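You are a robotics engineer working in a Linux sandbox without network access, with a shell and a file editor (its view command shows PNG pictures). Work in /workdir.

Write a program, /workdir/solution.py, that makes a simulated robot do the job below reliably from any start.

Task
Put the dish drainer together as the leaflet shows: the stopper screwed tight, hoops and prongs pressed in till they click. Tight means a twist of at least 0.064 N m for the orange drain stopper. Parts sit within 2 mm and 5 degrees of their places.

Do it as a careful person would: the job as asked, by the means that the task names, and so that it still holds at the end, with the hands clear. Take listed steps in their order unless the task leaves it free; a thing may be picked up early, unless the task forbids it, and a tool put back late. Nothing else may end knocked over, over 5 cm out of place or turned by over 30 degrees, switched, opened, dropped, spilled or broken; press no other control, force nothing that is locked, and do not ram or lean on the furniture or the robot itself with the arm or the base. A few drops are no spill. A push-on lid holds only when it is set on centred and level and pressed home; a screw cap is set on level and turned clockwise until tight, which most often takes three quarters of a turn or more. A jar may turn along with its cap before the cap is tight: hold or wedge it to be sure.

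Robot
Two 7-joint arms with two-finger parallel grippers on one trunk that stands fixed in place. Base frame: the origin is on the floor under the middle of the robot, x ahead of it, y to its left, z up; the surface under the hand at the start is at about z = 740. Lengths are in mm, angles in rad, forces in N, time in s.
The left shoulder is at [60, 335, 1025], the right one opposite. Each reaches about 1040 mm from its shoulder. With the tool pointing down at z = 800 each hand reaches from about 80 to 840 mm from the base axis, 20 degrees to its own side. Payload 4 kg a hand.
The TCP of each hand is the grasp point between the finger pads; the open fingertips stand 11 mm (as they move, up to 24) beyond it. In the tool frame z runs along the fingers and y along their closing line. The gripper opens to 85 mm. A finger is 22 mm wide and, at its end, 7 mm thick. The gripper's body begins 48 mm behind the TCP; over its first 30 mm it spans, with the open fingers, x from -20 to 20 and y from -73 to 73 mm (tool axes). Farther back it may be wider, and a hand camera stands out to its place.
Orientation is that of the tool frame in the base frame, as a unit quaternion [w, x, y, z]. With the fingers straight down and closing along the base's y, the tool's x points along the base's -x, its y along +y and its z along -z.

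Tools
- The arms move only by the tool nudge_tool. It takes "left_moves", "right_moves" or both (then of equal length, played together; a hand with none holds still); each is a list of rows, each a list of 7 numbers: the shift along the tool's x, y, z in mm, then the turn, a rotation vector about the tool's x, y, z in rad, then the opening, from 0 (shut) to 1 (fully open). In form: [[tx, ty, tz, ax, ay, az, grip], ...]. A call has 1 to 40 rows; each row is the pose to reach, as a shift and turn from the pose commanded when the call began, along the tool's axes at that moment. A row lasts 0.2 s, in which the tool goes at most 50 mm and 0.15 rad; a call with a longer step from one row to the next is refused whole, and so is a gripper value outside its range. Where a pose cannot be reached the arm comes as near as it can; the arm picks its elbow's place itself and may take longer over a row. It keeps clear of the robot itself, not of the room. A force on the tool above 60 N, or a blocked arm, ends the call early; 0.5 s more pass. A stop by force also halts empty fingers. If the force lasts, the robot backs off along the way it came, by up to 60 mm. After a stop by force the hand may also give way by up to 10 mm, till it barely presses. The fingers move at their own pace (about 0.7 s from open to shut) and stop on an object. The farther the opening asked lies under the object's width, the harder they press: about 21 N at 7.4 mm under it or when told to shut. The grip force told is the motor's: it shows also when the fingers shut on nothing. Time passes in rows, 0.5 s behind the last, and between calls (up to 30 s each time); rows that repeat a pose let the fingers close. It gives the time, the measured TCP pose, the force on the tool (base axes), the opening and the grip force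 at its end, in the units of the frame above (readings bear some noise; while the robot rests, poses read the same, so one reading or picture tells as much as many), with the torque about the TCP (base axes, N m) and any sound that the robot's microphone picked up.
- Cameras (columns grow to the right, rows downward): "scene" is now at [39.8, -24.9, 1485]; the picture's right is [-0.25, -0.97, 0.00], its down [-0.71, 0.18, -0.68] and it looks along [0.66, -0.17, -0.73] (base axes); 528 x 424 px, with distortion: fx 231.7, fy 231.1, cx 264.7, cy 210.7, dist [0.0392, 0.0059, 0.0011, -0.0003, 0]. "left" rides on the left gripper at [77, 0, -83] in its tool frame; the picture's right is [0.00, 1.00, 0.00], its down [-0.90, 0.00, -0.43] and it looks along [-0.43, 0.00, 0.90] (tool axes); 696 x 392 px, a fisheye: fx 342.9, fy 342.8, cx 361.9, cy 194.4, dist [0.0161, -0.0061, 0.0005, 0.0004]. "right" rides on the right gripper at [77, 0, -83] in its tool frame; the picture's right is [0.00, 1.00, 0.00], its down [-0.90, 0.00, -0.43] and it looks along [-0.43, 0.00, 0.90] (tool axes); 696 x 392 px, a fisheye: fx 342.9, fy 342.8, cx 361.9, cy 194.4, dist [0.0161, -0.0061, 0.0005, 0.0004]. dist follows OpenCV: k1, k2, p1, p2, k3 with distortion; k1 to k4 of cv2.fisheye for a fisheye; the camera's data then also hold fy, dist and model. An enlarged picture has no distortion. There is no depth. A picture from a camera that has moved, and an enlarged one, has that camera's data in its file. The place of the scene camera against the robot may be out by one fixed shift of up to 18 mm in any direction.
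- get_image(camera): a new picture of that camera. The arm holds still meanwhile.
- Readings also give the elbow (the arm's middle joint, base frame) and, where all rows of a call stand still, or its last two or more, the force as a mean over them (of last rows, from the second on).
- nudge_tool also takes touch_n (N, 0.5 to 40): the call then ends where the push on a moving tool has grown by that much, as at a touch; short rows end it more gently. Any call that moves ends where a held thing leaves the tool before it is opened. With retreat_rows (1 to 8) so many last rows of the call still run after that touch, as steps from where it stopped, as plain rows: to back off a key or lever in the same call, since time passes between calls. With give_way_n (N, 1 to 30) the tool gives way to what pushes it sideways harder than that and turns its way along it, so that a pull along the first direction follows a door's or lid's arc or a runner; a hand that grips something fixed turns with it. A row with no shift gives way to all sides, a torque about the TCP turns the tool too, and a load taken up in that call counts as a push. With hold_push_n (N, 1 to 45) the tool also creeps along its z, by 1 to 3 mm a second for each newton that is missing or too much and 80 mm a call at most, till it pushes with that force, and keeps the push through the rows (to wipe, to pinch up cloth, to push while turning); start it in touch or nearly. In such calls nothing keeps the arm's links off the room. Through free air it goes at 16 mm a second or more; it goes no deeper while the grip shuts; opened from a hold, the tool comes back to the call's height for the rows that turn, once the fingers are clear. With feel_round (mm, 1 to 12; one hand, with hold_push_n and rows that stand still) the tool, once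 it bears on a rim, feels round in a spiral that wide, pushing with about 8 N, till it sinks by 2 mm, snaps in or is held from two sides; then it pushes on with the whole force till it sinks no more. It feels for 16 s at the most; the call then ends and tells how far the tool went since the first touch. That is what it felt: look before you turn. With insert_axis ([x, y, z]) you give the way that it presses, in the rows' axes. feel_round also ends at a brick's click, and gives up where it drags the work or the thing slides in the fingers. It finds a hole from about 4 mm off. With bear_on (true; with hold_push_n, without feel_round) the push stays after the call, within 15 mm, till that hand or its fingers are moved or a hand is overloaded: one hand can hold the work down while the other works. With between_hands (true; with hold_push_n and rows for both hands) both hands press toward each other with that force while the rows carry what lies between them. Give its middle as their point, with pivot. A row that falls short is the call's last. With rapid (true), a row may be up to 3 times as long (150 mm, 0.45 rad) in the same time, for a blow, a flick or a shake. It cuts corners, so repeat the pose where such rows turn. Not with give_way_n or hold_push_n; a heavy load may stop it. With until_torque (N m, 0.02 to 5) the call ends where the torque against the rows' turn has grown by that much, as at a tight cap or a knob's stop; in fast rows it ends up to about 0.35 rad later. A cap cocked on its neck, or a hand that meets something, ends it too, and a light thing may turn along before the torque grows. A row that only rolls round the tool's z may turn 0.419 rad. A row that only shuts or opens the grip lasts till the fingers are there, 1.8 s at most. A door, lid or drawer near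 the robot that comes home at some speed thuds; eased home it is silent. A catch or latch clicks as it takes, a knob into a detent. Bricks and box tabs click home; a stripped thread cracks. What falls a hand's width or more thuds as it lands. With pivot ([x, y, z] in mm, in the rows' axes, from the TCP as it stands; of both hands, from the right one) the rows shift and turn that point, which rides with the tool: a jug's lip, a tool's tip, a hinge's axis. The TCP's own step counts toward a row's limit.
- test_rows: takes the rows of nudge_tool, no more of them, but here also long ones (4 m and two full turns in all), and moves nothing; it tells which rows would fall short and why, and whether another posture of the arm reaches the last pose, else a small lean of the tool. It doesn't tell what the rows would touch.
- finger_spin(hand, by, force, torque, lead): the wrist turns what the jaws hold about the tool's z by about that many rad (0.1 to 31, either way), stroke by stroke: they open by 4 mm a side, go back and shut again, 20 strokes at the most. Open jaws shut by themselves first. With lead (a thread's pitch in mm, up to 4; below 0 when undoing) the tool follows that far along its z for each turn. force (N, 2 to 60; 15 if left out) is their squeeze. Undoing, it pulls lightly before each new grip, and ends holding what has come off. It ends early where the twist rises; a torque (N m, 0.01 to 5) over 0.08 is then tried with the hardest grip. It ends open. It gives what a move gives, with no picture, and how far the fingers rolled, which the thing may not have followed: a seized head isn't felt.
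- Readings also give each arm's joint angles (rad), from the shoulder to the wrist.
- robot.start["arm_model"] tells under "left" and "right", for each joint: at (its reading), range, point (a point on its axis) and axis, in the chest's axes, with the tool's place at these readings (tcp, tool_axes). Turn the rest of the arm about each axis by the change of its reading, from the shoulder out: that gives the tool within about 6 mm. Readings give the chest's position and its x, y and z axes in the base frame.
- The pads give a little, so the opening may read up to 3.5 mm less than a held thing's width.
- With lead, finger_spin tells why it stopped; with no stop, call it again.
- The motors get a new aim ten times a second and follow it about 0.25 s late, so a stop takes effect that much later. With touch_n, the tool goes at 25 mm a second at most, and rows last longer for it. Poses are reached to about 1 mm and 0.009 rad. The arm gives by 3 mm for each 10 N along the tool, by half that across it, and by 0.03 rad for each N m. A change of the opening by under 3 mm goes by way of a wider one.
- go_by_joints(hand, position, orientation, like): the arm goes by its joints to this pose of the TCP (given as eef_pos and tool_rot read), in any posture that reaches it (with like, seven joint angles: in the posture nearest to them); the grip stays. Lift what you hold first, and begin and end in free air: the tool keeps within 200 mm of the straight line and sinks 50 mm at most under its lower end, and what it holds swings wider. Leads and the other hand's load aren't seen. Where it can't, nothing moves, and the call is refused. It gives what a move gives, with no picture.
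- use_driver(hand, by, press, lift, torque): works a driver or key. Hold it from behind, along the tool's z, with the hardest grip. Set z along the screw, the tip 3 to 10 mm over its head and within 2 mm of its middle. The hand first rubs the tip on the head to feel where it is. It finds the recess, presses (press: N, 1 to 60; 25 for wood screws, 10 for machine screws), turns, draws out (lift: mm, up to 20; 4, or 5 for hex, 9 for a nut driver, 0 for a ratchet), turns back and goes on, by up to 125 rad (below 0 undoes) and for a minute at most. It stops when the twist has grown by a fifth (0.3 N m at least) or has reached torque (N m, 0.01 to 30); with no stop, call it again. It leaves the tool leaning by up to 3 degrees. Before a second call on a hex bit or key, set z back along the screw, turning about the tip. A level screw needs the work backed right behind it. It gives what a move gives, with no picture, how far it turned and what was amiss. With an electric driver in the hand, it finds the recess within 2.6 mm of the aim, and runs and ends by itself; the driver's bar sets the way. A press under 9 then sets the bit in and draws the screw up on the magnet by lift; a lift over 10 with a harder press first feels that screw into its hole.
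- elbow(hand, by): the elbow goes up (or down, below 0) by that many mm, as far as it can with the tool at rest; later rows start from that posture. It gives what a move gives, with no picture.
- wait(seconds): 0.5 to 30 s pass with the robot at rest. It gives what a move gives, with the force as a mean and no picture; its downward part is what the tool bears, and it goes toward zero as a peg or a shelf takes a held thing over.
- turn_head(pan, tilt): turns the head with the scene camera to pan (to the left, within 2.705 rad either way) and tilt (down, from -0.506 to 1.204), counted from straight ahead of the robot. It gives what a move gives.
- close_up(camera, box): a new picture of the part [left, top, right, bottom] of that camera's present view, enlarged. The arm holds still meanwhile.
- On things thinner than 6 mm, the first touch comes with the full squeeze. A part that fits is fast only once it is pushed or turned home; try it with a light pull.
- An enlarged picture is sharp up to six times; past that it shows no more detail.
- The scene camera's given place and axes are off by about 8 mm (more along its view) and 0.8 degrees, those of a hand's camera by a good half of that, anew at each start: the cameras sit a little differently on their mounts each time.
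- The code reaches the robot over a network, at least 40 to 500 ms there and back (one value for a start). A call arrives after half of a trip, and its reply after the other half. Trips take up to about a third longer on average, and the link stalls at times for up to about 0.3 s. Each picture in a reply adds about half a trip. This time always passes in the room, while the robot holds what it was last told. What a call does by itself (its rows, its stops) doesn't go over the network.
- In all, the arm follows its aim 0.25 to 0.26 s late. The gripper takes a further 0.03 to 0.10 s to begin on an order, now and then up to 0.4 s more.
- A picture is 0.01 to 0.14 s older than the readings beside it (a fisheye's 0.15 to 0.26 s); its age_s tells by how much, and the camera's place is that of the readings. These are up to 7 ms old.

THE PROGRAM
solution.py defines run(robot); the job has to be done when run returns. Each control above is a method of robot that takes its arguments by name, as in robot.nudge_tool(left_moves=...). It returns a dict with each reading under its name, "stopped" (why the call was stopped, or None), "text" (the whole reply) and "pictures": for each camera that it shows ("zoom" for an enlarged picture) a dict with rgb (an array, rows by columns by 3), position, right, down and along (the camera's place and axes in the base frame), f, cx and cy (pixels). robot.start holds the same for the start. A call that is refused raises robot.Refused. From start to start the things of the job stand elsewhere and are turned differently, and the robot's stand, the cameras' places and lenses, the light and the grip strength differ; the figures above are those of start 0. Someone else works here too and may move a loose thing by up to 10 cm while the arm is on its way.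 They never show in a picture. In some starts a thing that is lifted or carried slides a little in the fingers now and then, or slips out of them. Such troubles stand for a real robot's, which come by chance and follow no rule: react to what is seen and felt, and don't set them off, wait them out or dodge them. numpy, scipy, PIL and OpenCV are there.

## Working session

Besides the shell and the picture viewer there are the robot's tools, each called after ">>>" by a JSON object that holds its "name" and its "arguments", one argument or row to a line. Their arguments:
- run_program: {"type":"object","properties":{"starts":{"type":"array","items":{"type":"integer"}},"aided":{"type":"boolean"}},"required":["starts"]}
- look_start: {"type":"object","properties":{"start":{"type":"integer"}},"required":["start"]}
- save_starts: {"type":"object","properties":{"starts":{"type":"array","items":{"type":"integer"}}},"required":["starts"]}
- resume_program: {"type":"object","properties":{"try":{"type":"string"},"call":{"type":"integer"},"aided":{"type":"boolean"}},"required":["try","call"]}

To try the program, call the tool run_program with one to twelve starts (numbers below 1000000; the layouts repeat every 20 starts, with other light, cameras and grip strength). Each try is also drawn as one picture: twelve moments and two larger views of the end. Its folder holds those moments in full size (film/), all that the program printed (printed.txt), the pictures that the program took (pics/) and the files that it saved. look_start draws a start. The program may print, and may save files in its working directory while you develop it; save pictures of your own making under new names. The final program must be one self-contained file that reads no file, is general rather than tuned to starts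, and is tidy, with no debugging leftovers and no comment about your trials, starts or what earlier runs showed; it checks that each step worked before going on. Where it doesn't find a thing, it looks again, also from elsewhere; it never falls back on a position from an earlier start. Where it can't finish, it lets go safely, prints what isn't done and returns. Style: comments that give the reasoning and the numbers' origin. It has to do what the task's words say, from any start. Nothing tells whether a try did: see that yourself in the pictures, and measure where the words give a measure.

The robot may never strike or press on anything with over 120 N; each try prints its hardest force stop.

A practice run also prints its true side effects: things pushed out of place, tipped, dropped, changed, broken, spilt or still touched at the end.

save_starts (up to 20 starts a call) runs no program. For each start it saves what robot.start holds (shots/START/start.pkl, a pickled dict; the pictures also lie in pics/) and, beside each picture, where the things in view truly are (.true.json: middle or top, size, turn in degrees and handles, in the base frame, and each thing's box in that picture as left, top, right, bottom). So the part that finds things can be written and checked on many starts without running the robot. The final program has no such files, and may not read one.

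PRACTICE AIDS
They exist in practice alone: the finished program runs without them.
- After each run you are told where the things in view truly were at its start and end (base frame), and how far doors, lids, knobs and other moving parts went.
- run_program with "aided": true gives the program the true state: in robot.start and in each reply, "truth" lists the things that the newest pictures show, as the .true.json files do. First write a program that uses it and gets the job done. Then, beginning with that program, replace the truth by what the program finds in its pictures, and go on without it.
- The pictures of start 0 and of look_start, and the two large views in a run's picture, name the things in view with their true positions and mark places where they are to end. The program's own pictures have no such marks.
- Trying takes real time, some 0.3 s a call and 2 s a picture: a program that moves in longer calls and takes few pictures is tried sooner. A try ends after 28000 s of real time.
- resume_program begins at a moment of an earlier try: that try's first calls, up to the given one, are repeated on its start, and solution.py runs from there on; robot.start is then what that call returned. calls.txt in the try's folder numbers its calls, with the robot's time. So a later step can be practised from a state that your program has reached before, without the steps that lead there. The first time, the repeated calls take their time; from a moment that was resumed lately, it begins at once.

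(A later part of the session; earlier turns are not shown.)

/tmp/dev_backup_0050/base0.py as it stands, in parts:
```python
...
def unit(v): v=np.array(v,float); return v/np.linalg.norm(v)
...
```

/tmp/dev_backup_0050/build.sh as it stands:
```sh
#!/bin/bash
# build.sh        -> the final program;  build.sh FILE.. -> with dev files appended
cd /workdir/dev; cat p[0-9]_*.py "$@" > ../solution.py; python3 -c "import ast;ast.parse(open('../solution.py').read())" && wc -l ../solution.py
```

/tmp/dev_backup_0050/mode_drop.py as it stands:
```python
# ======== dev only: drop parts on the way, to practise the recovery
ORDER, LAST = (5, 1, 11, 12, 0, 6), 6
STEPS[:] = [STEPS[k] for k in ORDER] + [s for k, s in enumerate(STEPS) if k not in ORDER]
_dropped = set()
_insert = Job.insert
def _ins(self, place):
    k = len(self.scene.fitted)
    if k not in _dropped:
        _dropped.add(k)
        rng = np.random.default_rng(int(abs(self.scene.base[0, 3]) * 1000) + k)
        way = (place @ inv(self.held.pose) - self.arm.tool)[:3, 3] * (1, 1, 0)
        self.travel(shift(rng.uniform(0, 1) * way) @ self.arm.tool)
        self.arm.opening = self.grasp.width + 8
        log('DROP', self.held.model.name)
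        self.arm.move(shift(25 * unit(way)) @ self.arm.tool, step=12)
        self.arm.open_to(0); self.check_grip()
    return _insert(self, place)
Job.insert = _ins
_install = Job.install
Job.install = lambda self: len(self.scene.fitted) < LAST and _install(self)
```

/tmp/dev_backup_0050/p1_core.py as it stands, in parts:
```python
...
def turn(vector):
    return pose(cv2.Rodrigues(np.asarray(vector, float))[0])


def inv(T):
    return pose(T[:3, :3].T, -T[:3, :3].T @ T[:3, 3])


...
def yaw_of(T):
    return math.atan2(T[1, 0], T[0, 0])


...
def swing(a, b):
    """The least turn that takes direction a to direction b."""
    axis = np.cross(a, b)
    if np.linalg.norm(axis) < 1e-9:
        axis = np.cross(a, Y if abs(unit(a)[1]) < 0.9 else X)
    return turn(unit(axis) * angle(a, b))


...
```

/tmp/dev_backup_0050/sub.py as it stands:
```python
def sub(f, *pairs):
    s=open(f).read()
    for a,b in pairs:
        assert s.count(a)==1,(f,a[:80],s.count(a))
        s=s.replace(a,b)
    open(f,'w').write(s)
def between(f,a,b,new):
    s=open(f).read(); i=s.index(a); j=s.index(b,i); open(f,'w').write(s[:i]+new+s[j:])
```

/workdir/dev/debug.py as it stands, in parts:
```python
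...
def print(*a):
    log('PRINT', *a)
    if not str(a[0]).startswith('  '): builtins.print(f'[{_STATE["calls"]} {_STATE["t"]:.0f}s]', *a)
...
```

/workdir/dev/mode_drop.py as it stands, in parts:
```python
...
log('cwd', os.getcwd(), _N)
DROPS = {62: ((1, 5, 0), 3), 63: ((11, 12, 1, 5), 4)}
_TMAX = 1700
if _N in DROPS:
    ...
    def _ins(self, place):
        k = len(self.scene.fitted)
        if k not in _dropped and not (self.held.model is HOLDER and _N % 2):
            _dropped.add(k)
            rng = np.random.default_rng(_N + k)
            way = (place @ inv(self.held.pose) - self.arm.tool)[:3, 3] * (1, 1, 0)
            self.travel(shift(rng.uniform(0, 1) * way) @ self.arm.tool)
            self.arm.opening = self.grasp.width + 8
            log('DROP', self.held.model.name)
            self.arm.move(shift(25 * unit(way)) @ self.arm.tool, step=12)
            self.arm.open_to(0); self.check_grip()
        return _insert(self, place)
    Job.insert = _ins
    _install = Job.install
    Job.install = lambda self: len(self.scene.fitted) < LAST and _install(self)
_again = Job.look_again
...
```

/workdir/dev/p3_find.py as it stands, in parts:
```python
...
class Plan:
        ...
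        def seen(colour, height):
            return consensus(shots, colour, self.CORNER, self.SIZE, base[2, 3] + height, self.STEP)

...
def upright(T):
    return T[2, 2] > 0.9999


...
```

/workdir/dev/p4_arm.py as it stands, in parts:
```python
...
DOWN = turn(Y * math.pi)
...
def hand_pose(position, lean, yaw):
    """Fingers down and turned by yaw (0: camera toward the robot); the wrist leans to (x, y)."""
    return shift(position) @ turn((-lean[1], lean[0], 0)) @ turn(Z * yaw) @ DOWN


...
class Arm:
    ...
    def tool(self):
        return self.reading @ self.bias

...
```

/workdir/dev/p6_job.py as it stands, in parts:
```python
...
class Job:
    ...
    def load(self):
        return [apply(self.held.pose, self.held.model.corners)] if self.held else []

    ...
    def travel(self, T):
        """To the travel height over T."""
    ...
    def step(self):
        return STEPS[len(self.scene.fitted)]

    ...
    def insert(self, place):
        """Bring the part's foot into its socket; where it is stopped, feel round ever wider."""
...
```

```bash
cd /workdir; grep -h "heard" runs/017*/log.txt | sed 's/.*\[.heard/heard/' | cut -c1-80 | sort | uniq -c; cut -c1-220 runs/017_start78/log.txt | awk -F'[][ ]+' '$2>=440 && $2<=449' | grep -v "get_i\|close"; cut -c1-200 runs/017_start78/log.txt | awk -F'[][ ]+' '$2>=505 && $2<=535' | grep -v "get_i\|close\|nudge\|elbow" | grep -i "hoop"; echo; cut -c1-200 runs/017_start62/log.txt | grep -A1 "find prong\|find stopper\|plan prong\|find hoop" | grep -v "^--\|nudge"; grep -h HELD runs/017*/log.txt | awk '{print}' | python3 -c "
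import sys,re
for l in sys.stdin:
    a=re.findall(r'\[([-0-9., ]+)\]',l)[1:3]; g,e=[[float(x) for x in s.split(',')] for s in a]
    if max(map(abs,g))>3 or max(map(abs,e))>2.5: print(l.strip()[:170])
"
```

```text
     62 heard: snap']
      4 heard: thud']
[ 440  851.5]      elbow 0 {'hand': 'right', 'by': 200} R [498.2, 139.7, 892.1] tilt 0.3 yaw 3.2 F [0.7, 0.4, 0.2] gap 23.7 q [0.8, 0.9, -0.1, 0.9, 0.1, 1.3, 2.4]  
[ 441  852.5]      nudge 2  R [497.3, 137.4, 893.2] tilt 0.3 yaw 2.6 F [0.5, -0.2, -0.5] gap 23.7 q [0.8, 0.9, -0.1, 0.9, 0.1, 1.3, 2.3]  
[ 443  853.7]   fit hoop pics [443] q 0.98 moved 1.2 [496.9, 137.9, 791.5] tilt 0.0 yaw 3.1  | err [-1.1, 0.9, 0.5] true tilt 0 yaw -87.0
[ 444  856.4]      nudge 3 {'touch_n': 8} R [496.5, 135.0, 851.6] tilt 0.3 yaw 3.2 F [-0.8, 0.6, 0.9] gap 23.7 q [0.8, 1.0, -0.1, 1.0, 0.1, 1.2, 2.3]  
[ 445  857.5]      nudge 2 {'touch_n': 8} R [496.5, 137.3, 852.0] tilt 0.3 yaw 3.1 F [0.1, 0.7, 0.1] gap 23.7 q [0.8, 1.0, -0.1, 1.0, 0.1, 1.2, 2.3]  
[ 446  859.5]      nudge 7 {'touch_n': 4} R [496.6, 137.1, 838.9] tilt 0.3 yaw 3.2 F [0.0, -0.6, 0.3] gap 23.7 q [0.8, 1.0, -0.1, 1.0, 0.1, 1.2, 2.3]  
[ 447  861.0]      nudge 2  R [496.6, 137.0, 838.9] tilt 0.3 yaw 3.2 F [1.0, 0.6, -0.2] gap 8.1 q [0.8, 1.0, -0.1, 1.0, 0.1, 1.2, 2.3]  
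[ 447  861.0] == deliver hoop
[ 448  863.6]      nudge 10  R [495.9, 139.1, 956.8] tilt 0.5 yaw 3.2 F [0.3, 0.0, -0.3] gap 8.1 q [0.8, 0.9, -0.1, 0.7, 0.1, 1.5, 2.3]  
[ 448  863.6] == insert hoop
[ 449  868.0]      nudge 24  R [494.4, -49.9, 960.4] tilt 0.4 yaw -127.5 F [1.8, 0.5, -0.3] gap 0.0 q [0.8, 0.6, 0.5, 1.4, -0.3, 1.2, 0.5] stopped in row 19: the held thing left the tool ['heard: thud']
[ 449  868.0] PRINT Looking again: the hoop has left the fingers.
[ 449  868.0] == look_again hoop
[ 449  868.0] == survey hoop
[ 449  868.0] == find_base hoop
[ 513  947.6] stands hoop 1 of 2 pics [505, 510, 513] 1.7s rss 441
[ 513  947.6] find hoop 1 of 1 pics [505, 510, 513] 10.7s rss 481
[ 513  947.6] board hoop board [465.2, 73.0, 751.9] tilt 0.0 yaw -87.0
[ 513  947.6] == take hoop
[ 513  947.6] plan hoop [494.0, -18.9, 792.1] tilt 0.0 yaw 75.1 to_place 0.4s grasp [0.0, 0.0, 90.0] tilt 0 cost 0.00 pick 0.00 gap 24
[ 516  982.5]   fit hoop pics [516] q 0.92 moved 1.3 [495.0, -19.7, 791.9] tilt 0.0 yaw 75.1  | err [-0.0, 0.3, 0.9] true tilt 0 yaw 165.0
[ 520  989.5] == deliver hoop
[ 521  992.1] == insert hoop
[ 525  995.6]   fit hoop pics [524, 525] q 0.90 moved 1.6 [491.2, -238.8, 909.5] tilt 0.5 yaw 91.7  | err [0.2, 1.2, 0.5] true tilt 1 yaw -178.0
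[ 525  995.6]   fit hoop pics [524, 525] q 0.97 moved 3.2 [491.0, -238.1, 907.4] tilt 0.5 yaw 91.9  | err [-0.0, 1.9, -1.6] true tilt 1 yaw -178.0
[ 525  995.6]   HELD hoop true-gripped [0.4, 0.5, 0.7] true-est [1.9, 0.0, -1.6] tilt true 1 gripped 0.4 est 0.5
[ 529 1001.9]   fit hoop pics [528, 529] q 0.85 moved 1.0 [490.4, -241.3, 815.1] tilt 0.1 yaw 92.0  | err [0.4, -0.3, 0.1] true tilt 0 yaw -178.0
[ 529 1001.9]   fit hoop pics [528, 529] q 0.98 moved 3.0 [490.2, -239.5, 813.4] tilt 0.3 yaw 92.0  | err [0.2, 1.5, -1.6] true tilt 0 yaw -178.0
[ 529 1001.9]   HELD hoop true-gripped [-0.1, 0.6, 0.8] true-est [1.5, 0.2, -1.6] tilt true 0 gripped 0.3 est 0.3
[ 531 1007.4] == fasten hoop
[ 534 1013.4] == in_place hoop

[  72  120.4] find stopper 1 of 1 pics [64, 69, 72] 6.5s rss 431
[  72  120.4]       [635.3, -514.9, 754.1] tilt 0.0 yaw -54.6 
[  72  120.4] find prong 2 of 2 pics [64, 69, 72] 6.2s rss 431
[  72  120.4]       [457.9, 192.3, 797.3] tilt 0.0 yaw -72.4 
[  72  120.4] plan prong [474.9, 9.1, 797.3] tilt 0.0 yaw -85.6 to_place 0.1s grasp [0.0, 0.0, 83.9] tilt 0 cost 0.00 pick 0.00 gap 29
[ 144  258.0] find stopper 1 of 1 pics [138, 141, 144] 5.7s rss 479
[ 144  258.0]       [634.7, -514.6, 754.7] tilt 0.0 yaw 129.6 
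[ 144  258.0] find prong 1 of 1 pics [138, 141, 144] 5.2s rss 479
[ 144  258.0]       [529.8, -200.9, 797.6] tilt 0.0 yaw 7.5 
[ 144  258.0] plan prong [529.8, -200.9, 797.6] tilt 0.0 yaw 7.5 to_place 0.1s grasp [0.0, 0.0, 83.9] tilt 0 cost 0.00 pick 0.00 gap 29
[ 247  450.0] find stopper 1 of 1 pics [239, 244, 247] 5.8s rss 479
[ 247  450.0]       [634.6, -515.2, 755.1] tilt 0.0 yaw -148.5 
[ 247  450.0] find prong 1 of 1 pics [239, 244, 247] 5.5s rss 479
[ 247  450.0]       [462.3, 132.5, 798.0] tilt 0.0 yaw -76.8 
[ 247  450.0] find hoop 1 of 1 pics [239, 244, 247] 10.0s rss 479
[ 247  450.0]       [667.6, 47.6, 753.2] tilt 98.0 yaw 29.0 
[ 288  567.7] find stopper 1 of 1 pics [282, 285, 288] 2.0s rss 479
[ 288  567.7]       [635.4, -513.6, 754.8] tilt 0.0 yaw -36.8  | err [0.4, -0.6, 0.8] true tilt 0 yaw 32.0
[ 367  688.7] find stopper 0 of 1 pics [361, 364, 367] 5.8s rss 479
[ 367  688.7] find prong 1 of 1 pics [361, 364, 367] 6.3s rss 479
[ 367  688.7]       [464.8, 72.3, 798.5] tilt 0.0 yaw -52.5 
[ 367  688.7] find hoop 1 of 1 pics [361, 364, 367] 10.5s rss 479
[ 367  688.7]       [669.6, 48.2, 750.7] tilt 96.0 yaw 27.1 
[ 437  822.1] find stopper 1 of 1 pics [431, 434, 437] 5.8s rss 491
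[ 437  822.1]       [510.0, -182.8, 760.7] tilt 0.0 yaw 160.3 
[ 437  822.1] find hoop 1 of 1 pics [431, 434, 437] 9.7s rss 491
[ 437  822.1]       [669.6, 48.6, 750.4] tilt 95.6 yaw 27.0 
[ 446  871.8] find stopper 1 of 1 pics [440, 443, 446] 2.1s rss 491
[ 446  871.8]       [510.1, -182.7, 760.4] tilt 0.0 yaw 160.8  | err [1.1, -0.7, 1.4] true tilt 4 yaw 34.0
[ 156  306.7]   HELD prong true-gripped [-0.4, -1.1, 5.3] true-est [1.3, -1.1, 0.8] tilt true 1 gripped 0.3 est 0.5
[ 160  313.5]   HELD prong true-gripped [-0.2, -1.0, 5.1] true-est [1.8, -1.1, 0.5] tilt true 0 gripped 0.2 est 0.2
[ 328  661.9]   HELD hoop true-gripped [0.2, -1.3, -2.5] true-est [-0.2, -0.6, -2.7] tilt true 0 gripped 0.8 est 0.5
[ 490  980.5]   HELD holder true-gripped [-0.3, -1.1, 3.4] true-est [-0.4, -0.6, -0.3] tilt true 1 gripped 0.3 est 0.5
[ 494  987.5]   HELD holder true-gripped [-1.0, -0.9, 3.8] true-est [-1.4, -0.5, 0.3] tilt true 0 gripped 0.3 est 0.2
[ 387  658.8]   HELD hoop true-gripped [-2.9, 1.0, 1.1] true-est [-3.1, 0.8, 0.8] tilt true 1 gripped 0.4 est 0.1
[ 306  537.9]   HELD hoop true-gripped [-2.1, -0.3, -1.0] true-est [-0.8, 0.2, -2.9] tilt true 1 gripped 0.4 est 1.1
[ 355  610.9]   HELD hoop true-gripped [-1.7, 0.5, -1.0] true-est [-0.3, 0.8, -3.2] tilt true 1 gripped 0.4 est 0.7
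[ 382  649.6]   HELD hoop true-gripped [-1.8, -0.5, -0.1] true-est [0.0, 0.2, -2.7] tilt true 1 gripped 0.4 est 1.4
[ 390  657.8]   HELD hoop true-gripped [-2.0, -0.8, -0.4] true-est [-0.4, 0.0, -2.6] tilt true 1 gripped 1.1 est 0.8
[ 394  660.1]   HELD hoop true-gripped [-1.3, -0.0, -0.4] true-est [0.2, 0.7, -2.7] tilt true 0 gripped 1.2 est 0.2
[ 417  695.6]   HELD hoop true-gripped [-1.9, 0.5, -0.7] true-est [-0.0, 0.7, -3.3] tilt true 0 gripped 0.3 est 0.3
[ 325  637.5]   HELD hoop true-gripped [-0.0, 0.7, -3.3] true-est [1.5, 0.3, -1.8] tilt true 0 gripped 0.3 est 1.2
[ 591 1125.1]   HELD holder true-gripped [-0.9, 0.4, 7.7] true-est [-0.8, 0.3, 1.1] tilt true 0 gripped 0.3 est 0.3
[ 595 1131.2]   HELD holder true-gripped [-1.7, -0.1, 7.3] true-est [-1.6, -0.1, 0.7] tilt true 0 gripped 0.3 est 0.2
```

```bash
cd /workdir/dev; python3 - <<'E'
import pickle,glob,numpy as np,re
for d in sorted(glob.glob('/workdir/runs/01[3-7]_*')):
    try: rec=pickle.load(open(d+'/rec.pkl','rb'))
    except Exception: continue
    first={}; out=[]
    for r in rec:
        for t in r.get('truth') or []:
            n=t['name']
            if 'centre' not in t or 'hoop' in n and 'board' not in n or 'prong' in n or 'shirt' in n: continue
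            c=np.array(t['centre'])
            if n in first and np.linalg.norm(c-first[n])>12 and abs(c[2]-first[n][2])<12 and c[2]<800 and (np.linalg.norm(c-first[n])<130): out.append((n[-8:],r['call'],first[n].round().tolist(),c.round().tolist()))
            first[n]=c
    if out: print(d[-11:],out[:3])
E
```

```text
(no output)
```

```bash
cd /workdir/dev; python3 - <<'E'
import pickle,glob,numpy as np,re,json
ref={}
for k in range(20):
    for f in glob.glob(f'/workdir/shots/{k}/pics/*.true.json'):
        j=json.load(open(f)); j=j if isinstance(j,list) else j.get('things',j)
        for t in j:
            if 'centre' in t: ref.setdefault((k,t['name']),[]).append(t['centre'])
print(len(ref))
for d in sorted(glob.glob('/workdir/runs/01[3-7]_*')):
    try: rec=pickle.load(open(d+'/rec.pkl','rb'))
    except Exception: continue
    k=int(d.split('start')[1])%20; seen=set(); out=[]
    for r in rec:
        for t in r.get('truth') or []:
            n=t['name']
            if 'centre' in t and (k,n) in ref and r['call']<70:
                e=np.linalg.norm(np.array(ref[k,n])-t['centre'],axis=1).min()
                if e>6 and n not in seen: seen.add(n); out.append((n,r['call'],round(e)))
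    if out: print(d[-11:],out)
E
python3 - <<'E'
import sys; sys.path.insert(0,'/workdir/dev')
from sub import *
sub('/workdir/dev/mode_drop.py',
("DROPS = {62: ((1, 5, 0), 3), 63: ((11, 12, 1, 5), 4)}","DROPS = {66: ((1, 5), 2), 67: ((5, 1), 2), 69: ((11, 12), 2), 70: ((5, 6, 7), 3), 71: ((1, 2, 0), 3)}"),
("""            self.arm.opening = self.grasp.width + 8
""","""            self.travel(hand_pose(self.arm.tool[:3, 3], 0.5 * unit(rng.normal(size=2) + (-1, -0.5)), 0) @ turn(Z * -yaw_of(inv(swing(-Z, self.arm.tool[:3, 2])) @ self.arm.tool @ DOWN)))
            self.arm.opening = self.grasp.width + 8
"""),
("""    _install = Job.install
""","""    _take = Job.take
    def _tk(self):
        sc = self.scene; m = self.step.model
        hide = [p for p in sc.loose if p.model is m and upright(p.pose)]
        if len(hide) == sum(p.model is m for p in sc.loose): hide = []
        sc.loose = [p for p in sc.loose if not any(p is h for h in hide)]; n = len(sc.obstacles); sc.obstacles += hide
        try: return _take(self)
        finally: del sc.obstacles[n:]; sc.loose += hide
    Job.take = _tk
    _install = Job.install
"""),("_TMAX = 1700","_TMAX = 1300"))
E
cd /workdir/dev; ./build.sh debug.py mode_drop.py
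```

```text
160
2107 ../solution.py
```

>>> {"name": "run_program", "arguments": {
  "starts": [66,67,69,70,71,73,74,75],
  "aided": true
}}

```text
start 66: the program ran to its end; ended at 1339 s after 833 calls; force stops 0; side effects: none; picture: runs/018_start66/film.png
truly, at the start (base frame, mm): teal drainer base middle [527.0, -223.0, 751.0], turned 18.0 degrees; white cutlery holder middle [509.0, -598.0, 785.0], turned 147.0 degrees; orange cutlery divider middle [387.0, -523.0, 793.0], turned -93.0 degrees; white plate hoop middle [471.0, 184.0, 791.0], turned -85.0 degrees; white plate hoop middle [475.0, 142.0, 791.0], turned -85.0 degrees; white plate hoop middle [478.0, 100.0, 791.0], turned -85.0 degrees; white plate hoop middle [481.0, 58.0, 791.0], turned -85.0 degrees; white plate hoop middle [485.0, 16.0, 791.0], turned -85.0 degrees; white plate hoop middle [488.0, -26.0, 791.0], turned -85.0 degrees; orange glass prong middle [378.0, 161.0, 797.0], turned 95.0 degrees; orange glass prong middle [382.0, 101.0, 797.0], turned 95.0 degrees; orange glass prong middle [387.0, 42.0, 797.0], turned 95.0 degrees; orange glass prong middle [392.0, -18.0, 797.0], turned 95.0 degrees; orange drain stopper middle [512.0, -429.0, 754.0], turned -120.0 degrees; hoop board middle [445.0, 76.0, 750.0], turned -85.0 degrees; dish drainer leaflet middle [834.0, -238.0, 873.0], turned -89.0 degrees
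truly, at the end (base frame, mm): teal drainer base middle [527.0, -223.0, 751.0], turned 18.0 degrees; white cutlery holder middle [509.0, -598.0, 785.0], turned 147.0 degrees; orange cutlery divider middle [387.0, -523.0, 793.0], turned -93.0 degrees; white plate hoop middle [471.0, 184.0, 791.0], turned -85.0 degrees; white plate hoop middle [475.0, 142.0, 791.0], turned -85.0 degrees; white plate hoop middle [478.0, 100.0, 791.0], turned -85.0 degrees; white plate hoop middle [481.0, 58.0, 791.0], turned -85.0 degrees; white plate hoop middle [485.0, 16.0, 791.0], turned -85.0 degrees; white plate hoop middle [488.0, -26.0, 791.0], turned -85.0 degrees; orange glass prong middle [378.0, 161.0, 797.0], turned 95.0 degrees; orange glass prong middle [382.0, 101.0, 797.0], turned 95.0 degrees; orange glass prong middle [387.0, 42.0, 797.0], turned 95.0 degrees; orange glass prong middle [521.0, -140.0, 753.0], turned -69.0 degrees; orange drain stopper middle [512.0, -429.0, 754.0], turned -120.0 degrees; hoop board middle [445.0, 76.0, 750.0], turned -85.0 degrees; dish drainer leaflet middle [834.0, -238.0, 873.0], turned -89.0 degrees
[86 153s] Looking again: the prong has left the fingers.
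[165 284s] Looking again: no prong is seen where it can be gripped.
[246 428s] Looking again: no prong is seen where it can be gripped.
[359 604s] Looking again: no prong is seen where it can be gripped.
[470 778s] Looking again: no prong is seen where it can be gripped.
[587 965s] Looking again: no prong is seen where it can be gripped.
[708 1149s] Looking again: no prong is seen where it can be gripped.
[833 1338s] Looking again: no prong is seen where it can be gripped.
Traceback (most recent call last):
  File "solution.py", line 2064, in run
    try: _run(_Proxy(robot))
         ~~~~^^^^^^^^^^^^^^^
  File "solution.py", line 1962, in run
    stage()
    ~~~~~^^
  File "solution.py", line 1954, in work
    if not self.install():
           ~~~~~~~~~~~~^^
  File "solution.py", line 2102, in <lambda>
    Job.install = lambda self: len(self.scene.fitted) < LAST and _install(self)
                                                                 ~~~~~~~~^^^^^^
  File "solution.py", line 2042, in g
    log('==', n, self.step.model.name if len(self.scene.fitted) < 13 else ''); return f(self, *a, **k)
                                                                                      ~^^^^^^^^^^^^^^^
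  File "solution.py", line 1917, in install
    self.look_again(attempt)
    ~~~~~~~~~~~~~~~^^^^^^^^^
  File "solution.py", line 2105, in _la
    if _STATE['t'] > _TMAX: raise KeyError('time')
                            ^^^^^^^^^^^^^^^^^^^^^^
KeyError: 'time'

start 67: the program ran to its end; ended at 1392 s after 861 calls; force stops 0; side effects: none; picture: runs/018_start67/film.png
truly, at the start (base frame, mm): teal drainer base middle [495.0, -193.0, 751.0], turned 179.0 degrees; white cutlery holder middle [581.0, -476.0, 776.0], turned -161.0 degrees; orange cutlery divider middle [380.0, -430.0, 793.0], turned -93.0 degrees; white plate hoop middle [471.0, 280.0, 791.0], turned -88.0 degrees; white plate hoop middle [473.0, 238.0, 791.0], turned -88.0 degrees; white plate hoop middle [474.0, 196.0, 791.0], turned -88.0 degrees; white plate hoop middle [476.0, 154.0, 791.0], turned -88.0 degrees; white plate hoop middle [477.0, 112.0, 791.0], turned -88.0 degrees; white plate hoop middle [479.0, 70.0, 791.0], turned -88.0 degrees; orange glass prong middle [377.0, 261.0, 797.0], turned 92.0 degrees; orange glass prong middle [379.0, 201.0, 797.0], turned 92.0 degrees; orange glass prong middle [381.0, 141.0, 797.0], turned 92.0 degrees; orange glass prong middle [383.0, 81.0, 797.0], turned 92.0 degrees; orange drain stopper middle [516.0, -416.0, 763.0], turned 82.0 degrees; hoop board middle [440.0, 173.0, 750.0], turned -88.0 degrees; dish drainer leaflet middle [808.0, -52.0, 873.0], turned -94.0 degrees
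truly, at the end (base frame, mm): teal drainer base middle [494.0, -193.0, 751.0], turned 179.0 degrees; white cutlery holder middle [581.0, -476.0, 776.0], turned -161.0 degrees; orange cutlery divider middle [380.0, -430.0, 793.0], turned -93.0 degrees; white plate hoop middle [471.0, 279.0, 791.0], turned -88.0 degrees; white plate hoop middle [473.0, 237.0, 791.0], turned -88.0 degrees; white plate hoop middle [474.0, 195.0, 791.0], turned -88.0 degrees; white plate hoop middle [475.0, 154.0, 791.0], turned -88.0 degrees; white plate hoop middle [477.0, 112.0, 791.0], turned -88.0 degrees; white plate hoop middle [619.0, -161.0, 787.0], turned 179.0 degrees; orange glass prong middle [377.0, 261.0, 797.0], turned 92.0 degrees; orange glass prong middle [379.0, 201.0, 797.0], turned 92.0 degrees; orange glass prong middle [381.0, 141.0, 797.0], turned 92.0 degrees; orange glass prong middle [593.0, -144.0, 753.0], turned -83.0 degrees; orange drain stopper middle [516.0, -416.0, 763.0], turned 82.0 degrees; dish drainer leaflet middle [808.0, -52.0, 873.0], turned -94.0 degrees; fittings board middle [438.0, -468.0, 754.0], turned -93.0 degrees
[85 154s] Looking again: the hoop has left the fingers.
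[231 412s] Looking again: the prong has left the fingers.
[312 546s] Looking again: no prong is seen where it can be gripped.
[389 684s] Looking again: no prong is seen where it can be gripped.
[502 854s] Looking again: no prong is seen where it can be gripped.
[621 1030s] Looking again: no prong is seen where it can be gripped.
[740 1211s] Looking again: no prong is seen where it can be gripped.
[861 1392s] Looking again: no prong is seen where it can be gripped.
Traceback (most recent call last):
  File "solution.py", line 2064, in run
    try: _run(_Proxy(robot))
         ~~~~^^^^^^^^^^^^^^^
  File "solution.py", line 1962, in run
    stage()
    ~~~~~^^
  File "solution.py", line 1954, in work
    if not self.install():
           ~~~~~~~~~~~~^^
  File "solution.py", line 2102, in <lambda>
    Job.install = lambda self: len(self.scene.fitted) < LAST and _install(self)
                                                                 ~~~~~~~~^^^^^^
  File "solution.py", line 2042, in g
    log('==', n, self.step.model.name if len(self.scene.fitted) < 13 else ''); return f(self, *a, **k)
                                                                                      ~^^^^^^^^^^^^^^^
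  File "solution.py", line 1917, in install
    self.look_again(attempt)
    ~~~~~~~~~~~~~~~^^^^^^^^^
  File "solution.py", line 2105, in _la
    if _STATE['t'] > _TMAX: raise KeyError('time')
                            ^^^^^^^^^^^^^^^^^^^^^^
KeyError: 'time'

start 69: the program ran to its end; ended at 1324 s after 823 calls; force stops 0; side effects: drainer board is still touched; picture: runs/018_start69/film.png
truly, at the start (base frame, mm): teal drainer base middle [511.0, -303.0, 751.0], turned -92.0 degrees; white cutlery holder middle [317.0, -536.0, 776.0], turned 88.0 degrees; orange cutlery divider middle [418.0, -571.0, 793.0], turned -90.0 degrees; white plate hoop middle [510.0, 116.0, 791.0], turned -96.0 degrees; white plate hoop middle [506.0, 74.0, 791.0], turned -96.0 degrees; white plate hoop middle [501.0, 32.0, 791.0], turned -96.0 degrees; white plate hoop middle [496.0, -9.0, 791.0], turned -96.0 degrees; white plate hoop middle [492.0, -51.0, 791.0], turned -96.0 degrees; white plate hoop middle [487.0, -93.0, 791.0], turned -96.0 degrees; orange glass prong middle [414.0, 111.0, 797.0], turned 84.0 degrees; orange glass prong middle [408.0, 52.0, 797.0], turned 84.0 degrees; orange glass prong middle [401.0, -8.0, 797.0], turned 84.0 degrees; orange glass prong middle [395.0, -68.0, 797.0], turned 84.0 degrees; orange drain stopper middle [340.0, -686.0, 754.0], turned -127.0 degrees; hoop board middle [464.0, 15.0, 750.0], turned -96.0 degrees; dish drainer leaflet middle [799.0, -296.0, 873.0], turned -78.0 degrees
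truly, at the end (base frame, mm): teal drainer base middle [511.0, -303.0, 751.0], turned -92.0 degrees; white cutlery holder middle [473.0, -410.0, 781.0], turned -92.0 degrees; orange cutlery divider middle [448.0, -510.0, 747.0], turned -66.0 degrees; white plate hoop middle [510.0, 116.0, 791.0], turned -96.0 degrees; white plate hoop middle [506.0, 74.0, 791.0], turned -96.0 degrees; white plate hoop middle [501.0, 32.0, 791.0], turned -96.0 degrees; white plate hoop middle [496.0, -9.0, 791.0], turned -96.0 degrees; white plate hoop middle [492.0, -51.0, 791.0], turned -96.0 degrees; white plate hoop middle [487.0, -93.0, 791.0], turned -96.0 degrees; orange glass prong middle [414.0, 111.0, 797.0], turned 84.0 degrees; orange glass prong middle [408.0, 52.0, 797.0], turned 84.0 degrees; orange glass prong middle [401.0, -8.0, 797.0], turned 84.0 degrees; orange glass prong middle [395.0, -68.0, 797.0], turned 84.0 degrees; orange drain stopper middle [340.0, -686.0, 754.0], turned -127.0 degrees; fittings board middle [479.0, -610.0, 754.0], turned -89.0 degrees; dish drainer leaflet middle [799.0, -296.0, 873.0], turned -78.0 degrees
[148 269s] Looking again: the divider has left the fingers.
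[233 410s] Looking again: the fingers did not close on the divider.
[309 506s] Looking again: no divider is seen where it can be gripped.
[434 716s] Looking again: the fingers did not close on the divider.
[557 922s] Looking again: the divider has left the fingers.
[695 1132s] Looking again: the fingers met something over the divider.
[823 1324s] Looking again: the fingers met something over the divider.
Traceback (most recent call last):
  File "solution.py", line 2064, in run
    try: _run(_Proxy(robot))
         ~~~~^^^^^^^^^^^^^^^
  File "solution.py", line 1962, in run
    stage()
    ~~~~~^^
  File "solution.py", line 1954, in work
    if not self.install():
           ~~~~~~~~~~~~^^
  File "solution.py", line 2102, in <lambda>
    Job.install = lambda self: len(self.scene.fitted) < LAST and _install(self)
                                                                 ~~~~~~~~^^^^^^
  File "solution.py", line 2042, in g
    log('==', n, self.step.model.name if len(self.scene.fitted) < 13 else ''); return f(self, *a, **k)
                                                                                      ~^^^^^^^^^^^^^^^
  File "solution.py", line 1917, in install
    self.look_again(attempt)
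    ~~~~~~~~~~~~~~~^^^^^^^^^
  File "solution.py", line 2105, in _la
    if _STATE['t'] > _TMAX: raise KeyError('time')
                            ^^^^^^^^^^^^^^^^^^^^^^
KeyError: 'time'

start 70: the program ran to its end; ended at 1313 s after 622 calls; force stops 0; side effects: drainer leaflet is still touched; picture: runs/018_start70/film.png
truly, at the start (base frame, mm): teal drainer base middle [497.0, -270.0, 751.0], turned 169.0 degrees; white cutlery holder middle [512.0, -580.0, 782.0], turned -160.0 degrees; orange cutlery divider middle [325.0, -529.0, 793.0], turned -80.0 degrees; white plate hoop middle [429.0, 172.0, 791.0], turned -81.0 degrees; white plate hoop middle [435.0, 131.0, 791.0], turned -81.0 degrees; white plate hoop middle [442.0, 89.0, 791.0], turned -81.0 degrees; white plate hoop middle [449.0, 48.0, 791.0], turned -81.0 degrees; white plate hoop middle [455.0, 6.0, 791.0], turned -81.0 degrees; white plate hoop middle [462.0, -35.0, 791.0], turned -81.0 degrees; orange glass prong middle [337.0, 143.0, 797.0], turned 99.0 degrees; orange glass prong middle [347.0, 83.0, 797.0], turned 99.0 degrees; orange glass prong middle [356.0, 24.0, 797.0], turned 99.0 degrees; orange glass prong middle [366.0, -35.0, 797.0], turned 99.0 degrees; orange drain stopper middle [469.0, -488.0, 763.0], turned 155.0 degrees; dish drainer leaflet middle [780.0, -250.0, 873.0], turned -90.0 degrees; hoop board middle [411.0, 63.0, 750.0], turned -81.0 degrees
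truly, at the end (base frame, mm): teal drainer base middle [498.0, -271.0, 751.0], turned 169.0 degrees; white cutlery holder middle [512.0, -580.0, 782.0], turned -160.0 degrees; orange cutlery divider middle [325.0, -529.0, 793.0], turned -80.0 degrees; white plate hoop middle [429.0, 172.0, 791.0], turned -81.0 degrees; white plate hoop middle [435.0, 131.0, 791.0], turned -81.0 degrees; white plate hoop middle [442.0, 89.0, 791.0], turned -81.0 degrees; white plate hoop middle [605.0, -206.0, 784.0], turned -62.0 degrees; white plate hoop middle [601.0, -256.0, 787.0], turned -11.0 degrees; white plate hoop middle [627.0, -261.0, 787.0], turned 169.0 degrees; orange glass prong middle [337.0, 143.0, 797.0], turned 99.0 degrees; orange glass prong middle [347.0, 83.0, 797.0], turned 99.0 degrees; orange glass prong middle [356.0, 24.0, 797.0], turned 99.0 degrees; orange glass prong middle [365.0, -35.0, 797.0], turned 99.0 degrees; orange drain stopper middle [469.0, -488.0, 763.0], turned 155.0 degrees; dish drainer leaflet middle [783.0, -251.0, 873.0], turned -90.0 degrees; hoop board middle [411.0, 63.0, 750.0], turned -81.0 degrees
[82 183s] Looking again: the hoop has left the fingers.
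[153 329s] Looking again: no hoop is seen where it can be gripped.
[309 674s] Looking again: the hoop has left the fingers.
[460 986s] Looking again: the hoop has left the fingers.
[537 1140s] Looking again: no hoop is seen where it can be gripped.
[622 1312s] Looking again: no hoop is seen where it can be gripped.
Traceback (most recent call last):
  File "solution.py", line 2064, in run
    try: _run(_Proxy(robot))
         ~~~~^^^^^^^^^^^^^^^
  File "solution.py", line 1962, in run
    stage()
    ~~~~~^^
  File "solution.py", line 1954, in work
    if not self.install():
           ~~~~~~~~~~~~^^
  File "solution.py", line 2102, in <lambda>
    Job.install = lambda self: len(self.scene.fitted) < LAST and _install(self)
                                                                 ~~~~~~~~^^^^^^
  File "solution.py", line 2042, in g
    log('==', n, self.step.model.name if len(self.scene.fitted) < 13 else ''); return f(self, *a, **k)
                                                                                      ~^^^^^^^^^^^^^^^
  File "solution.py", line 1917, in install
    self.look_again(attempt)
    ~~~~~~~~~~~~~~~^^^^^^^^^
  File "solution.py", line 2105, in _la
    if _STATE['t'] > _TMAX: raise KeyError('time')
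                            ^^^^^^^^^^^^^^^^^^^^^^
KeyError: 'time'

start 71: the program ran to its end; ended at 1401 s after 871 calls; force stops 0; side effects: drainer plug on the floor; picture: runs/018_start71/film.png
truly, at the start (base frame, mm): teal drainer base middle [417.0, -297.0, 751.0], turned 156.0 degrees; white cutlery holder middle [411.0, -701.0, 782.0], turned 129.0 degrees; orange cutlery divider middle [336.0, -536.0, 793.0], turned -106.0 degrees; white plate hoop middle [411.0, 179.0, 791.0], turned -86.0 degrees; white plate hoop middle [414.0, 137.0, 791.0], turned -86.0 degrees; white plate hoop middle [417.0, 95.0, 791.0], turned -86.0 degrees; white plate hoop middle [420.0, 53.0, 791.0], turned -86.0 degrees; white plate hoop middle [423.0, 12.0, 791.0], turned -86.0 degrees; white plate hoop middle [426.0, -30.0, 791.0], turned -86.0 degrees; orange glass prong middle [317.0, 157.0, 797.0], turned 94.0 degrees; orange glass prong middle [322.0, 97.0, 797.0], turned 94.0 degrees; orange glass prong middle [326.0, 38.0, 797.0], turned 94.0 degrees; orange glass prong middle [330.0, -22.0, 797.0], turned 94.0 degrees; orange drain stopper middle [237.0, -550.0, 754.0], turned -101.0 degrees; hoop board middle [384.0, 72.0, 750.0], turned -86.0 degrees; orange t-shirt middle [661.0, 379.0, 775.0], its own corners (two of the hem, then the upper outer ends) [[633.0, 345.0, 746.0], [644.0, 403.0, 745.0], [629.0, 465.0, 745.0], [698.0, 331.0, 745.0]], the middle of its top edge [677.0, 435.0, 766.0], 20% lying open
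truly, at the end (base frame, mm): teal drainer base middle [417.0, -295.0, 751.0], turned 156.0 degrees; white cutlery holder middle [411.0, -701.0, 782.0], turned 129.0 degrees; orange cutlery divider middle [336.0, -536.0, 793.0], turned -106.0 degrees; white plate hoop middle [411.0, 179.0, 791.0], turned -86.0 degrees; white plate hoop middle [414.0, 137.0, 791.0], turned -86.0 degrees; white plate hoop middle [417.0, 95.0, 791.0], turned -86.0 degrees; white plate hoop middle [420.0, 53.0, 791.0], turned -86.0 degrees; white plate hoop middle [423.0, 11.0, 791.0], turned -86.0 degrees; white plate hoop middle [426.0, -30.0, 791.0], turned -86.0 degrees; orange glass prong middle [317.0, 157.0, 797.0], turned 94.0 degrees; orange glass prong middle [322.0, 97.0, 797.0], turned 94.0 degrees; orange glass prong middle [424.0, -369.0, 793.0], turned 157.0 degrees; orange glass prong middle [492.0, -399.0, 793.0], turned -81.0 degrees; fittings board middle [384.0, -586.0, 754.0], turned -106.0 degrees; dish cloth middle [366.0, 394.0, 740.0], its own corners [[239.0, 524.0, 741.0], [234.0, 275.0, 741.0], [487.0, 268.0, 741.0], [491.0, 517.0, 741.0]], 100% lying open
[88 159s] Looking again: the prong has left the fingers.
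[247 440s] Looking again: the prong has left the fingers.
[415 748s] Looking again: the stopper has left the fingers.
[483 835s] Looking again: no stopper is seen where it can be gripped.
[551 944s] Looking again: no stopper is seen where it can be gripped.
[659 1088s] Looking again: no stopper is seen where it can be gripped.
[763 1243s] Looking again: no stopper is seen where it can be gripped.
[871 1401s] Looking again: no stopper is seen where it can be gripped.
Traceback (most recent call last):
  File "solution.py", line 2064, in run
    try: _run(_Proxy(robot))
         ~~~~^^^^^^^^^^^^^^^
  File "solution.py", line 1962, in run
    stage()
    ~~~~~^^
  File "solution.py", line 1954, in work
    if not self.install():
           ~~~~~~~~~~~~^^
  File "solution.py", line 2102, in <lambda>
    Job.install = lambda self: len(self.scene.fitted) < LAST and _install(self)
                                                                 ~~~~~~~~^^^^^^
  File "solution.py", line 2042, in g
    log('==', n, self.step.model.name if len(self.scene.fitted) < 13 else ''); return f(self, *a, **k)
                                                                                      ~^^^^^^^^^^^^^^^
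  File "solution.py", line 1917, in install
    self.look_again(attempt)
    ~~~~~~~~~~~~~~~^^^^^^^^^
  File "solution.py", line 2105, in _la
    if _STATE['t'] > _TMAX: raise KeyError('time')
                            ^^^^^^^^^^^^^^^^^^^^^^
KeyError: 'time'

start 73: the program ran to its end; ended at 841 s after 495 calls; force stops 0; side effects: none; picture: runs/018_start73/film.png
truly, at the start (base frame, mm): teal drainer base middle [435.0, -204.0, 751.0], turned 91.0 degrees; white cutlery holder middle [246.0, -485.0, 776.0], turned 175.0 degrees; orange cutlery divider middle [354.0, -544.0, 793.0], turned -60.0 degrees; white plate hoop middle [443.0, 224.0, 791.0], turned -94.0 degrees; white plate hoop middle [440.0, 182.0, 791.0], turned -94.0 degrees; white plate hoop middle [437.0, 140.0, 791.0], turned -94.0 degrees; white plate hoop middle [434.0, 98.0, 791.0], turned -94.0 degrees; white plate hoop middle [431.0, 57.0, 791.0], turned -94.0 degrees; white plate hoop middle [429.0, 15.0, 791.0], turned -94.0 degrees; orange glass prong middle [347.0, 216.0, 797.0], turned 86.0 degrees; orange glass prong middle [343.0, 156.0, 797.0], turned 86.0 degrees; orange glass prong middle [339.0, 96.0, 797.0], turned 86.0 degrees; orange glass prong middle [335.0, 36.0, 797.0], turned 86.0 degrees; orange drain stopper middle [488.0, -392.0, 754.0], turned -137.0 degrees; hoop board middle [401.0, 122.0, 750.0], turned -94.0 degrees; dish drainer leaflet middle [762.0, -174.0, 873.0], turned -93.0 degrees
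truly, at the end (base frame, mm): teal drainer base middle [438.0, -202.0, 751.0], turned 89.0 degrees; white cutlery holder middle [475.0, -94.0, 781.0], turned -91.0 degrees; orange cutlery divider middle [475.0, -94.0, 792.0], turned -91.0 degrees; white plate hoop middle [473.0, -198.0, 787.0], turned -91.0 degrees; white plate hoop middle [472.0, -224.0, 787.0], turned -91.0 degrees; white plate hoop middle [472.0, -250.0, 787.0], turned -91.0 degrees; white plate hoop middle [472.0, -276.0, 787.0], turned -91.0 degrees; white plate hoop middle [471.0, -302.0, 787.0], turned -91.0 degrees; white plate hoop middle [471.0, -328.0, 787.0], turned 89.0 degrees; orange glass prong middle [375.0, -90.0, 793.0], turned 88.0 degrees; orange glass prong middle [373.0, -164.0, 793.0], turned 89.0 degrees; orange glass prong middle [372.0, -238.0, 793.0], turned 88.0 degrees; orange glass prong middle [371.0, -312.0, 793.0], turned 88.0 degrees; orange drain stopper middle [483.0, -160.0, 760.0], turned -127.0 degrees; hoop board middle [400.0, 121.0, 750.0], turned -94.0 degrees; dish drainer leaflet middle [762.0, -174.0, 873.0], turned -93.0 degrees
[495 840s] The dish drainer is put together.

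start 74: the program ran to its end; ended at 890 s after 507 calls; force stops 0; side effects: none; picture: runs/018_start74/film.png
truly, at the start (base frame, mm): teal drainer base middle [500.0, -334.0, 751.0], turned -158.0 degrees; white cutlery holder middle [468.0, -632.0, 785.0], turned 17.0 degrees; orange cutlery divider middle [409.0, -559.0, 793.0], turned -102.0 degrees; white plate hoop middle [496.0, 136.0, 791.0], turned -93.0 degrees; white plate hoop middle [494.0, 94.0, 791.0], turned -93.0 degrees; white plate hoop middle [492.0, 52.0, 791.0], turned -93.0 degrees; white plate hoop middle [490.0, 11.0, 791.0], turned -93.0 degrees; white plate hoop middle [488.0, -31.0, 791.0], turned -93.0 degrees; white plate hoop middle [486.0, -73.0, 791.0], turned -93.0 degrees; orange glass prong middle [401.0, 126.0, 797.0], turned 87.0 degrees; orange glass prong middle [398.0, 66.0, 797.0], turned 87.0 degrees; orange glass prong middle [394.0, 6.0, 797.0], turned 87.0 degrees; orange glass prong middle [391.0, -54.0, 797.0], turned 87.0 degrees; orange drain stopper middle [290.0, -438.0, 754.0], turned -150.0 degrees; hoop board middle [456.0, 33.0, 750.0], turned -93.0 degrees; dish drainer leaflet middle [804.0, -397.0, 873.0], turned -91.0 degrees
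truly, at the end (base frame, mm): teal drainer base middle [508.0, -331.0, 751.0], turned -157.0 degrees; white cutlery holder middle [394.0, -341.0, 781.0], turned 23.0 degrees; orange cutlery divider middle [394.0, -341.0, 792.0], turned 23.0 degrees; white plate hoop middle [490.0, -301.0, 787.0], turned -157.0 degrees; white plate hoop middle [514.0, -291.0, 787.0], turned -157.0 degrees; white plate hoop middle [538.0, -280.0, 787.0], turned -157.0 degrees; white plate hoop middle [562.0, -270.0, 787.0], turned -157.0 degrees; white plate hoop middle [586.0, -260.0, 787.0], turned -157.0 degrees; white plate hoop middle [610.0, -250.0, 787.0], turned -158.0 degrees; orange glass prong middle [431.0, -434.0, 793.0], turned 84.0 degrees; orange glass prong middle [499.0, -405.0, 793.0], turned 84.0 degrees; orange glass prong middle [567.0, -377.0, 793.0], turned 83.0 degrees; orange glass prong middle [636.0, -348.0, 793.0], turned 83.0 degrees; orange drain stopper middle [451.0, -306.0, 760.0], turned -132.0 degrees; fittings board middle [460.0, -605.0, 754.0], turned -102.0 degrees; dish drainer leaflet middle [804.0, -397.0, 873.0], turned -91.0 degrees
[507 890s] The dish drainer is put together.

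start 75: the program ran to its end; ended at 853 s after 530 calls; force stops 0; side effects: none; picture: runs/018_start75/film.png
truly, at the start (base frame, mm): teal drainer base middle [411.0, -198.0, 751.0], turned -90.0 degrees; white cutlery holder middle [256.0, -348.0, 776.0], turned 161.0 degrees; orange cutlery divider middle [363.0, -497.0, 793.0], turned -77.0 degrees; white plate hoop middle [418.0, 231.0, 791.0], turned -94.0 degrees; white plate hoop middle [415.0, 189.0, 791.0], turned -94.0 degrees; white plate hoop middle [412.0, 147.0, 791.0], turned -94.0 degrees; white plate hoop middle [409.0, 105.0, 791.0], turned -94.0 degrees; white plate hoop middle [406.0, 63.0, 791.0], turned -94.0 degrees; white plate hoop middle [404.0, 22.0, 791.0], turned -94.0 degrees; orange glass prong middle [322.0, 222.0, 797.0], turned 86.0 degrees; orange glass prong middle [318.0, 163.0, 797.0], turned 86.0 degrees; orange glass prong middle [314.0, 103.0, 797.0], turned 86.0 degrees; orange glass prong middle [310.0, 43.0, 797.0], turned 86.0 degrees; orange drain stopper middle [509.0, -377.0, 754.0], turned 170.0 degrees; orange t-shirt middle [661.0, 429.0, 775.0], its own corners (two of the hem, then the upper outer ends) [[633.0, 395.0, 746.0], [644.0, 453.0, 745.0], [629.0, 515.0, 745.0], [698.0, 381.0, 745.0]], the middle of its top edge [677.0, 486.0, 766.0], 20% lying open; dish drainer leaflet middle [768.0, -108.0, 873.0], turned -109.0 degrees
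truly, at the end (base frame, mm): teal drainer base middle [401.0, -205.0, 751.0], turned -89.0 degrees; white cutlery holder middle [369.0, -313.0, 781.0], turned 91.0 degrees; orange cutlery divider middle [369.0, -313.0, 792.0], turned -89.0 degrees; white plate hoop middle [367.0, -210.0, 787.0], turned -89.0 degrees; white plate hoop middle [366.0, -184.0, 787.0], turned -89.0 degrees; white plate hoop middle [365.0, -158.0, 787.0], turned 91.0 degrees; white plate hoop middle [365.0, -132.0, 787.0], turned -89.0 degrees; white plate hoop middle [364.0, -107.0, 787.0], turned -89.0 degrees; white plate hoop middle [363.0, -81.0, 787.0], turned -89.0 degrees; orange glass prong middle [469.0, -314.0, 793.0], turned 91.0 degrees; orange glass prong middle [467.0, -240.0, 793.0], turned 90.0 degrees; orange glass prong middle [466.0, -166.0, 793.0], turned 90.0 degrees; orange glass prong middle [464.0, -92.0, 793.0], turned 91.0 degrees; orange drain stopper middle [358.0, -249.0, 760.0], turned -163.0 degrees; fittings board middle [429.0, -518.0, 754.0], turned -77.0 degrees; dish cloth middle [366.0, 444.0, 740.0], its own corners [[238.0, 574.0, 741.0], [234.0, 325.0, 741.0], [487.0, 318.0, 741.0], [491.0, 568.0, 741.0]], 100% lying open
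[530 853s] The dish drainer is put together.
```

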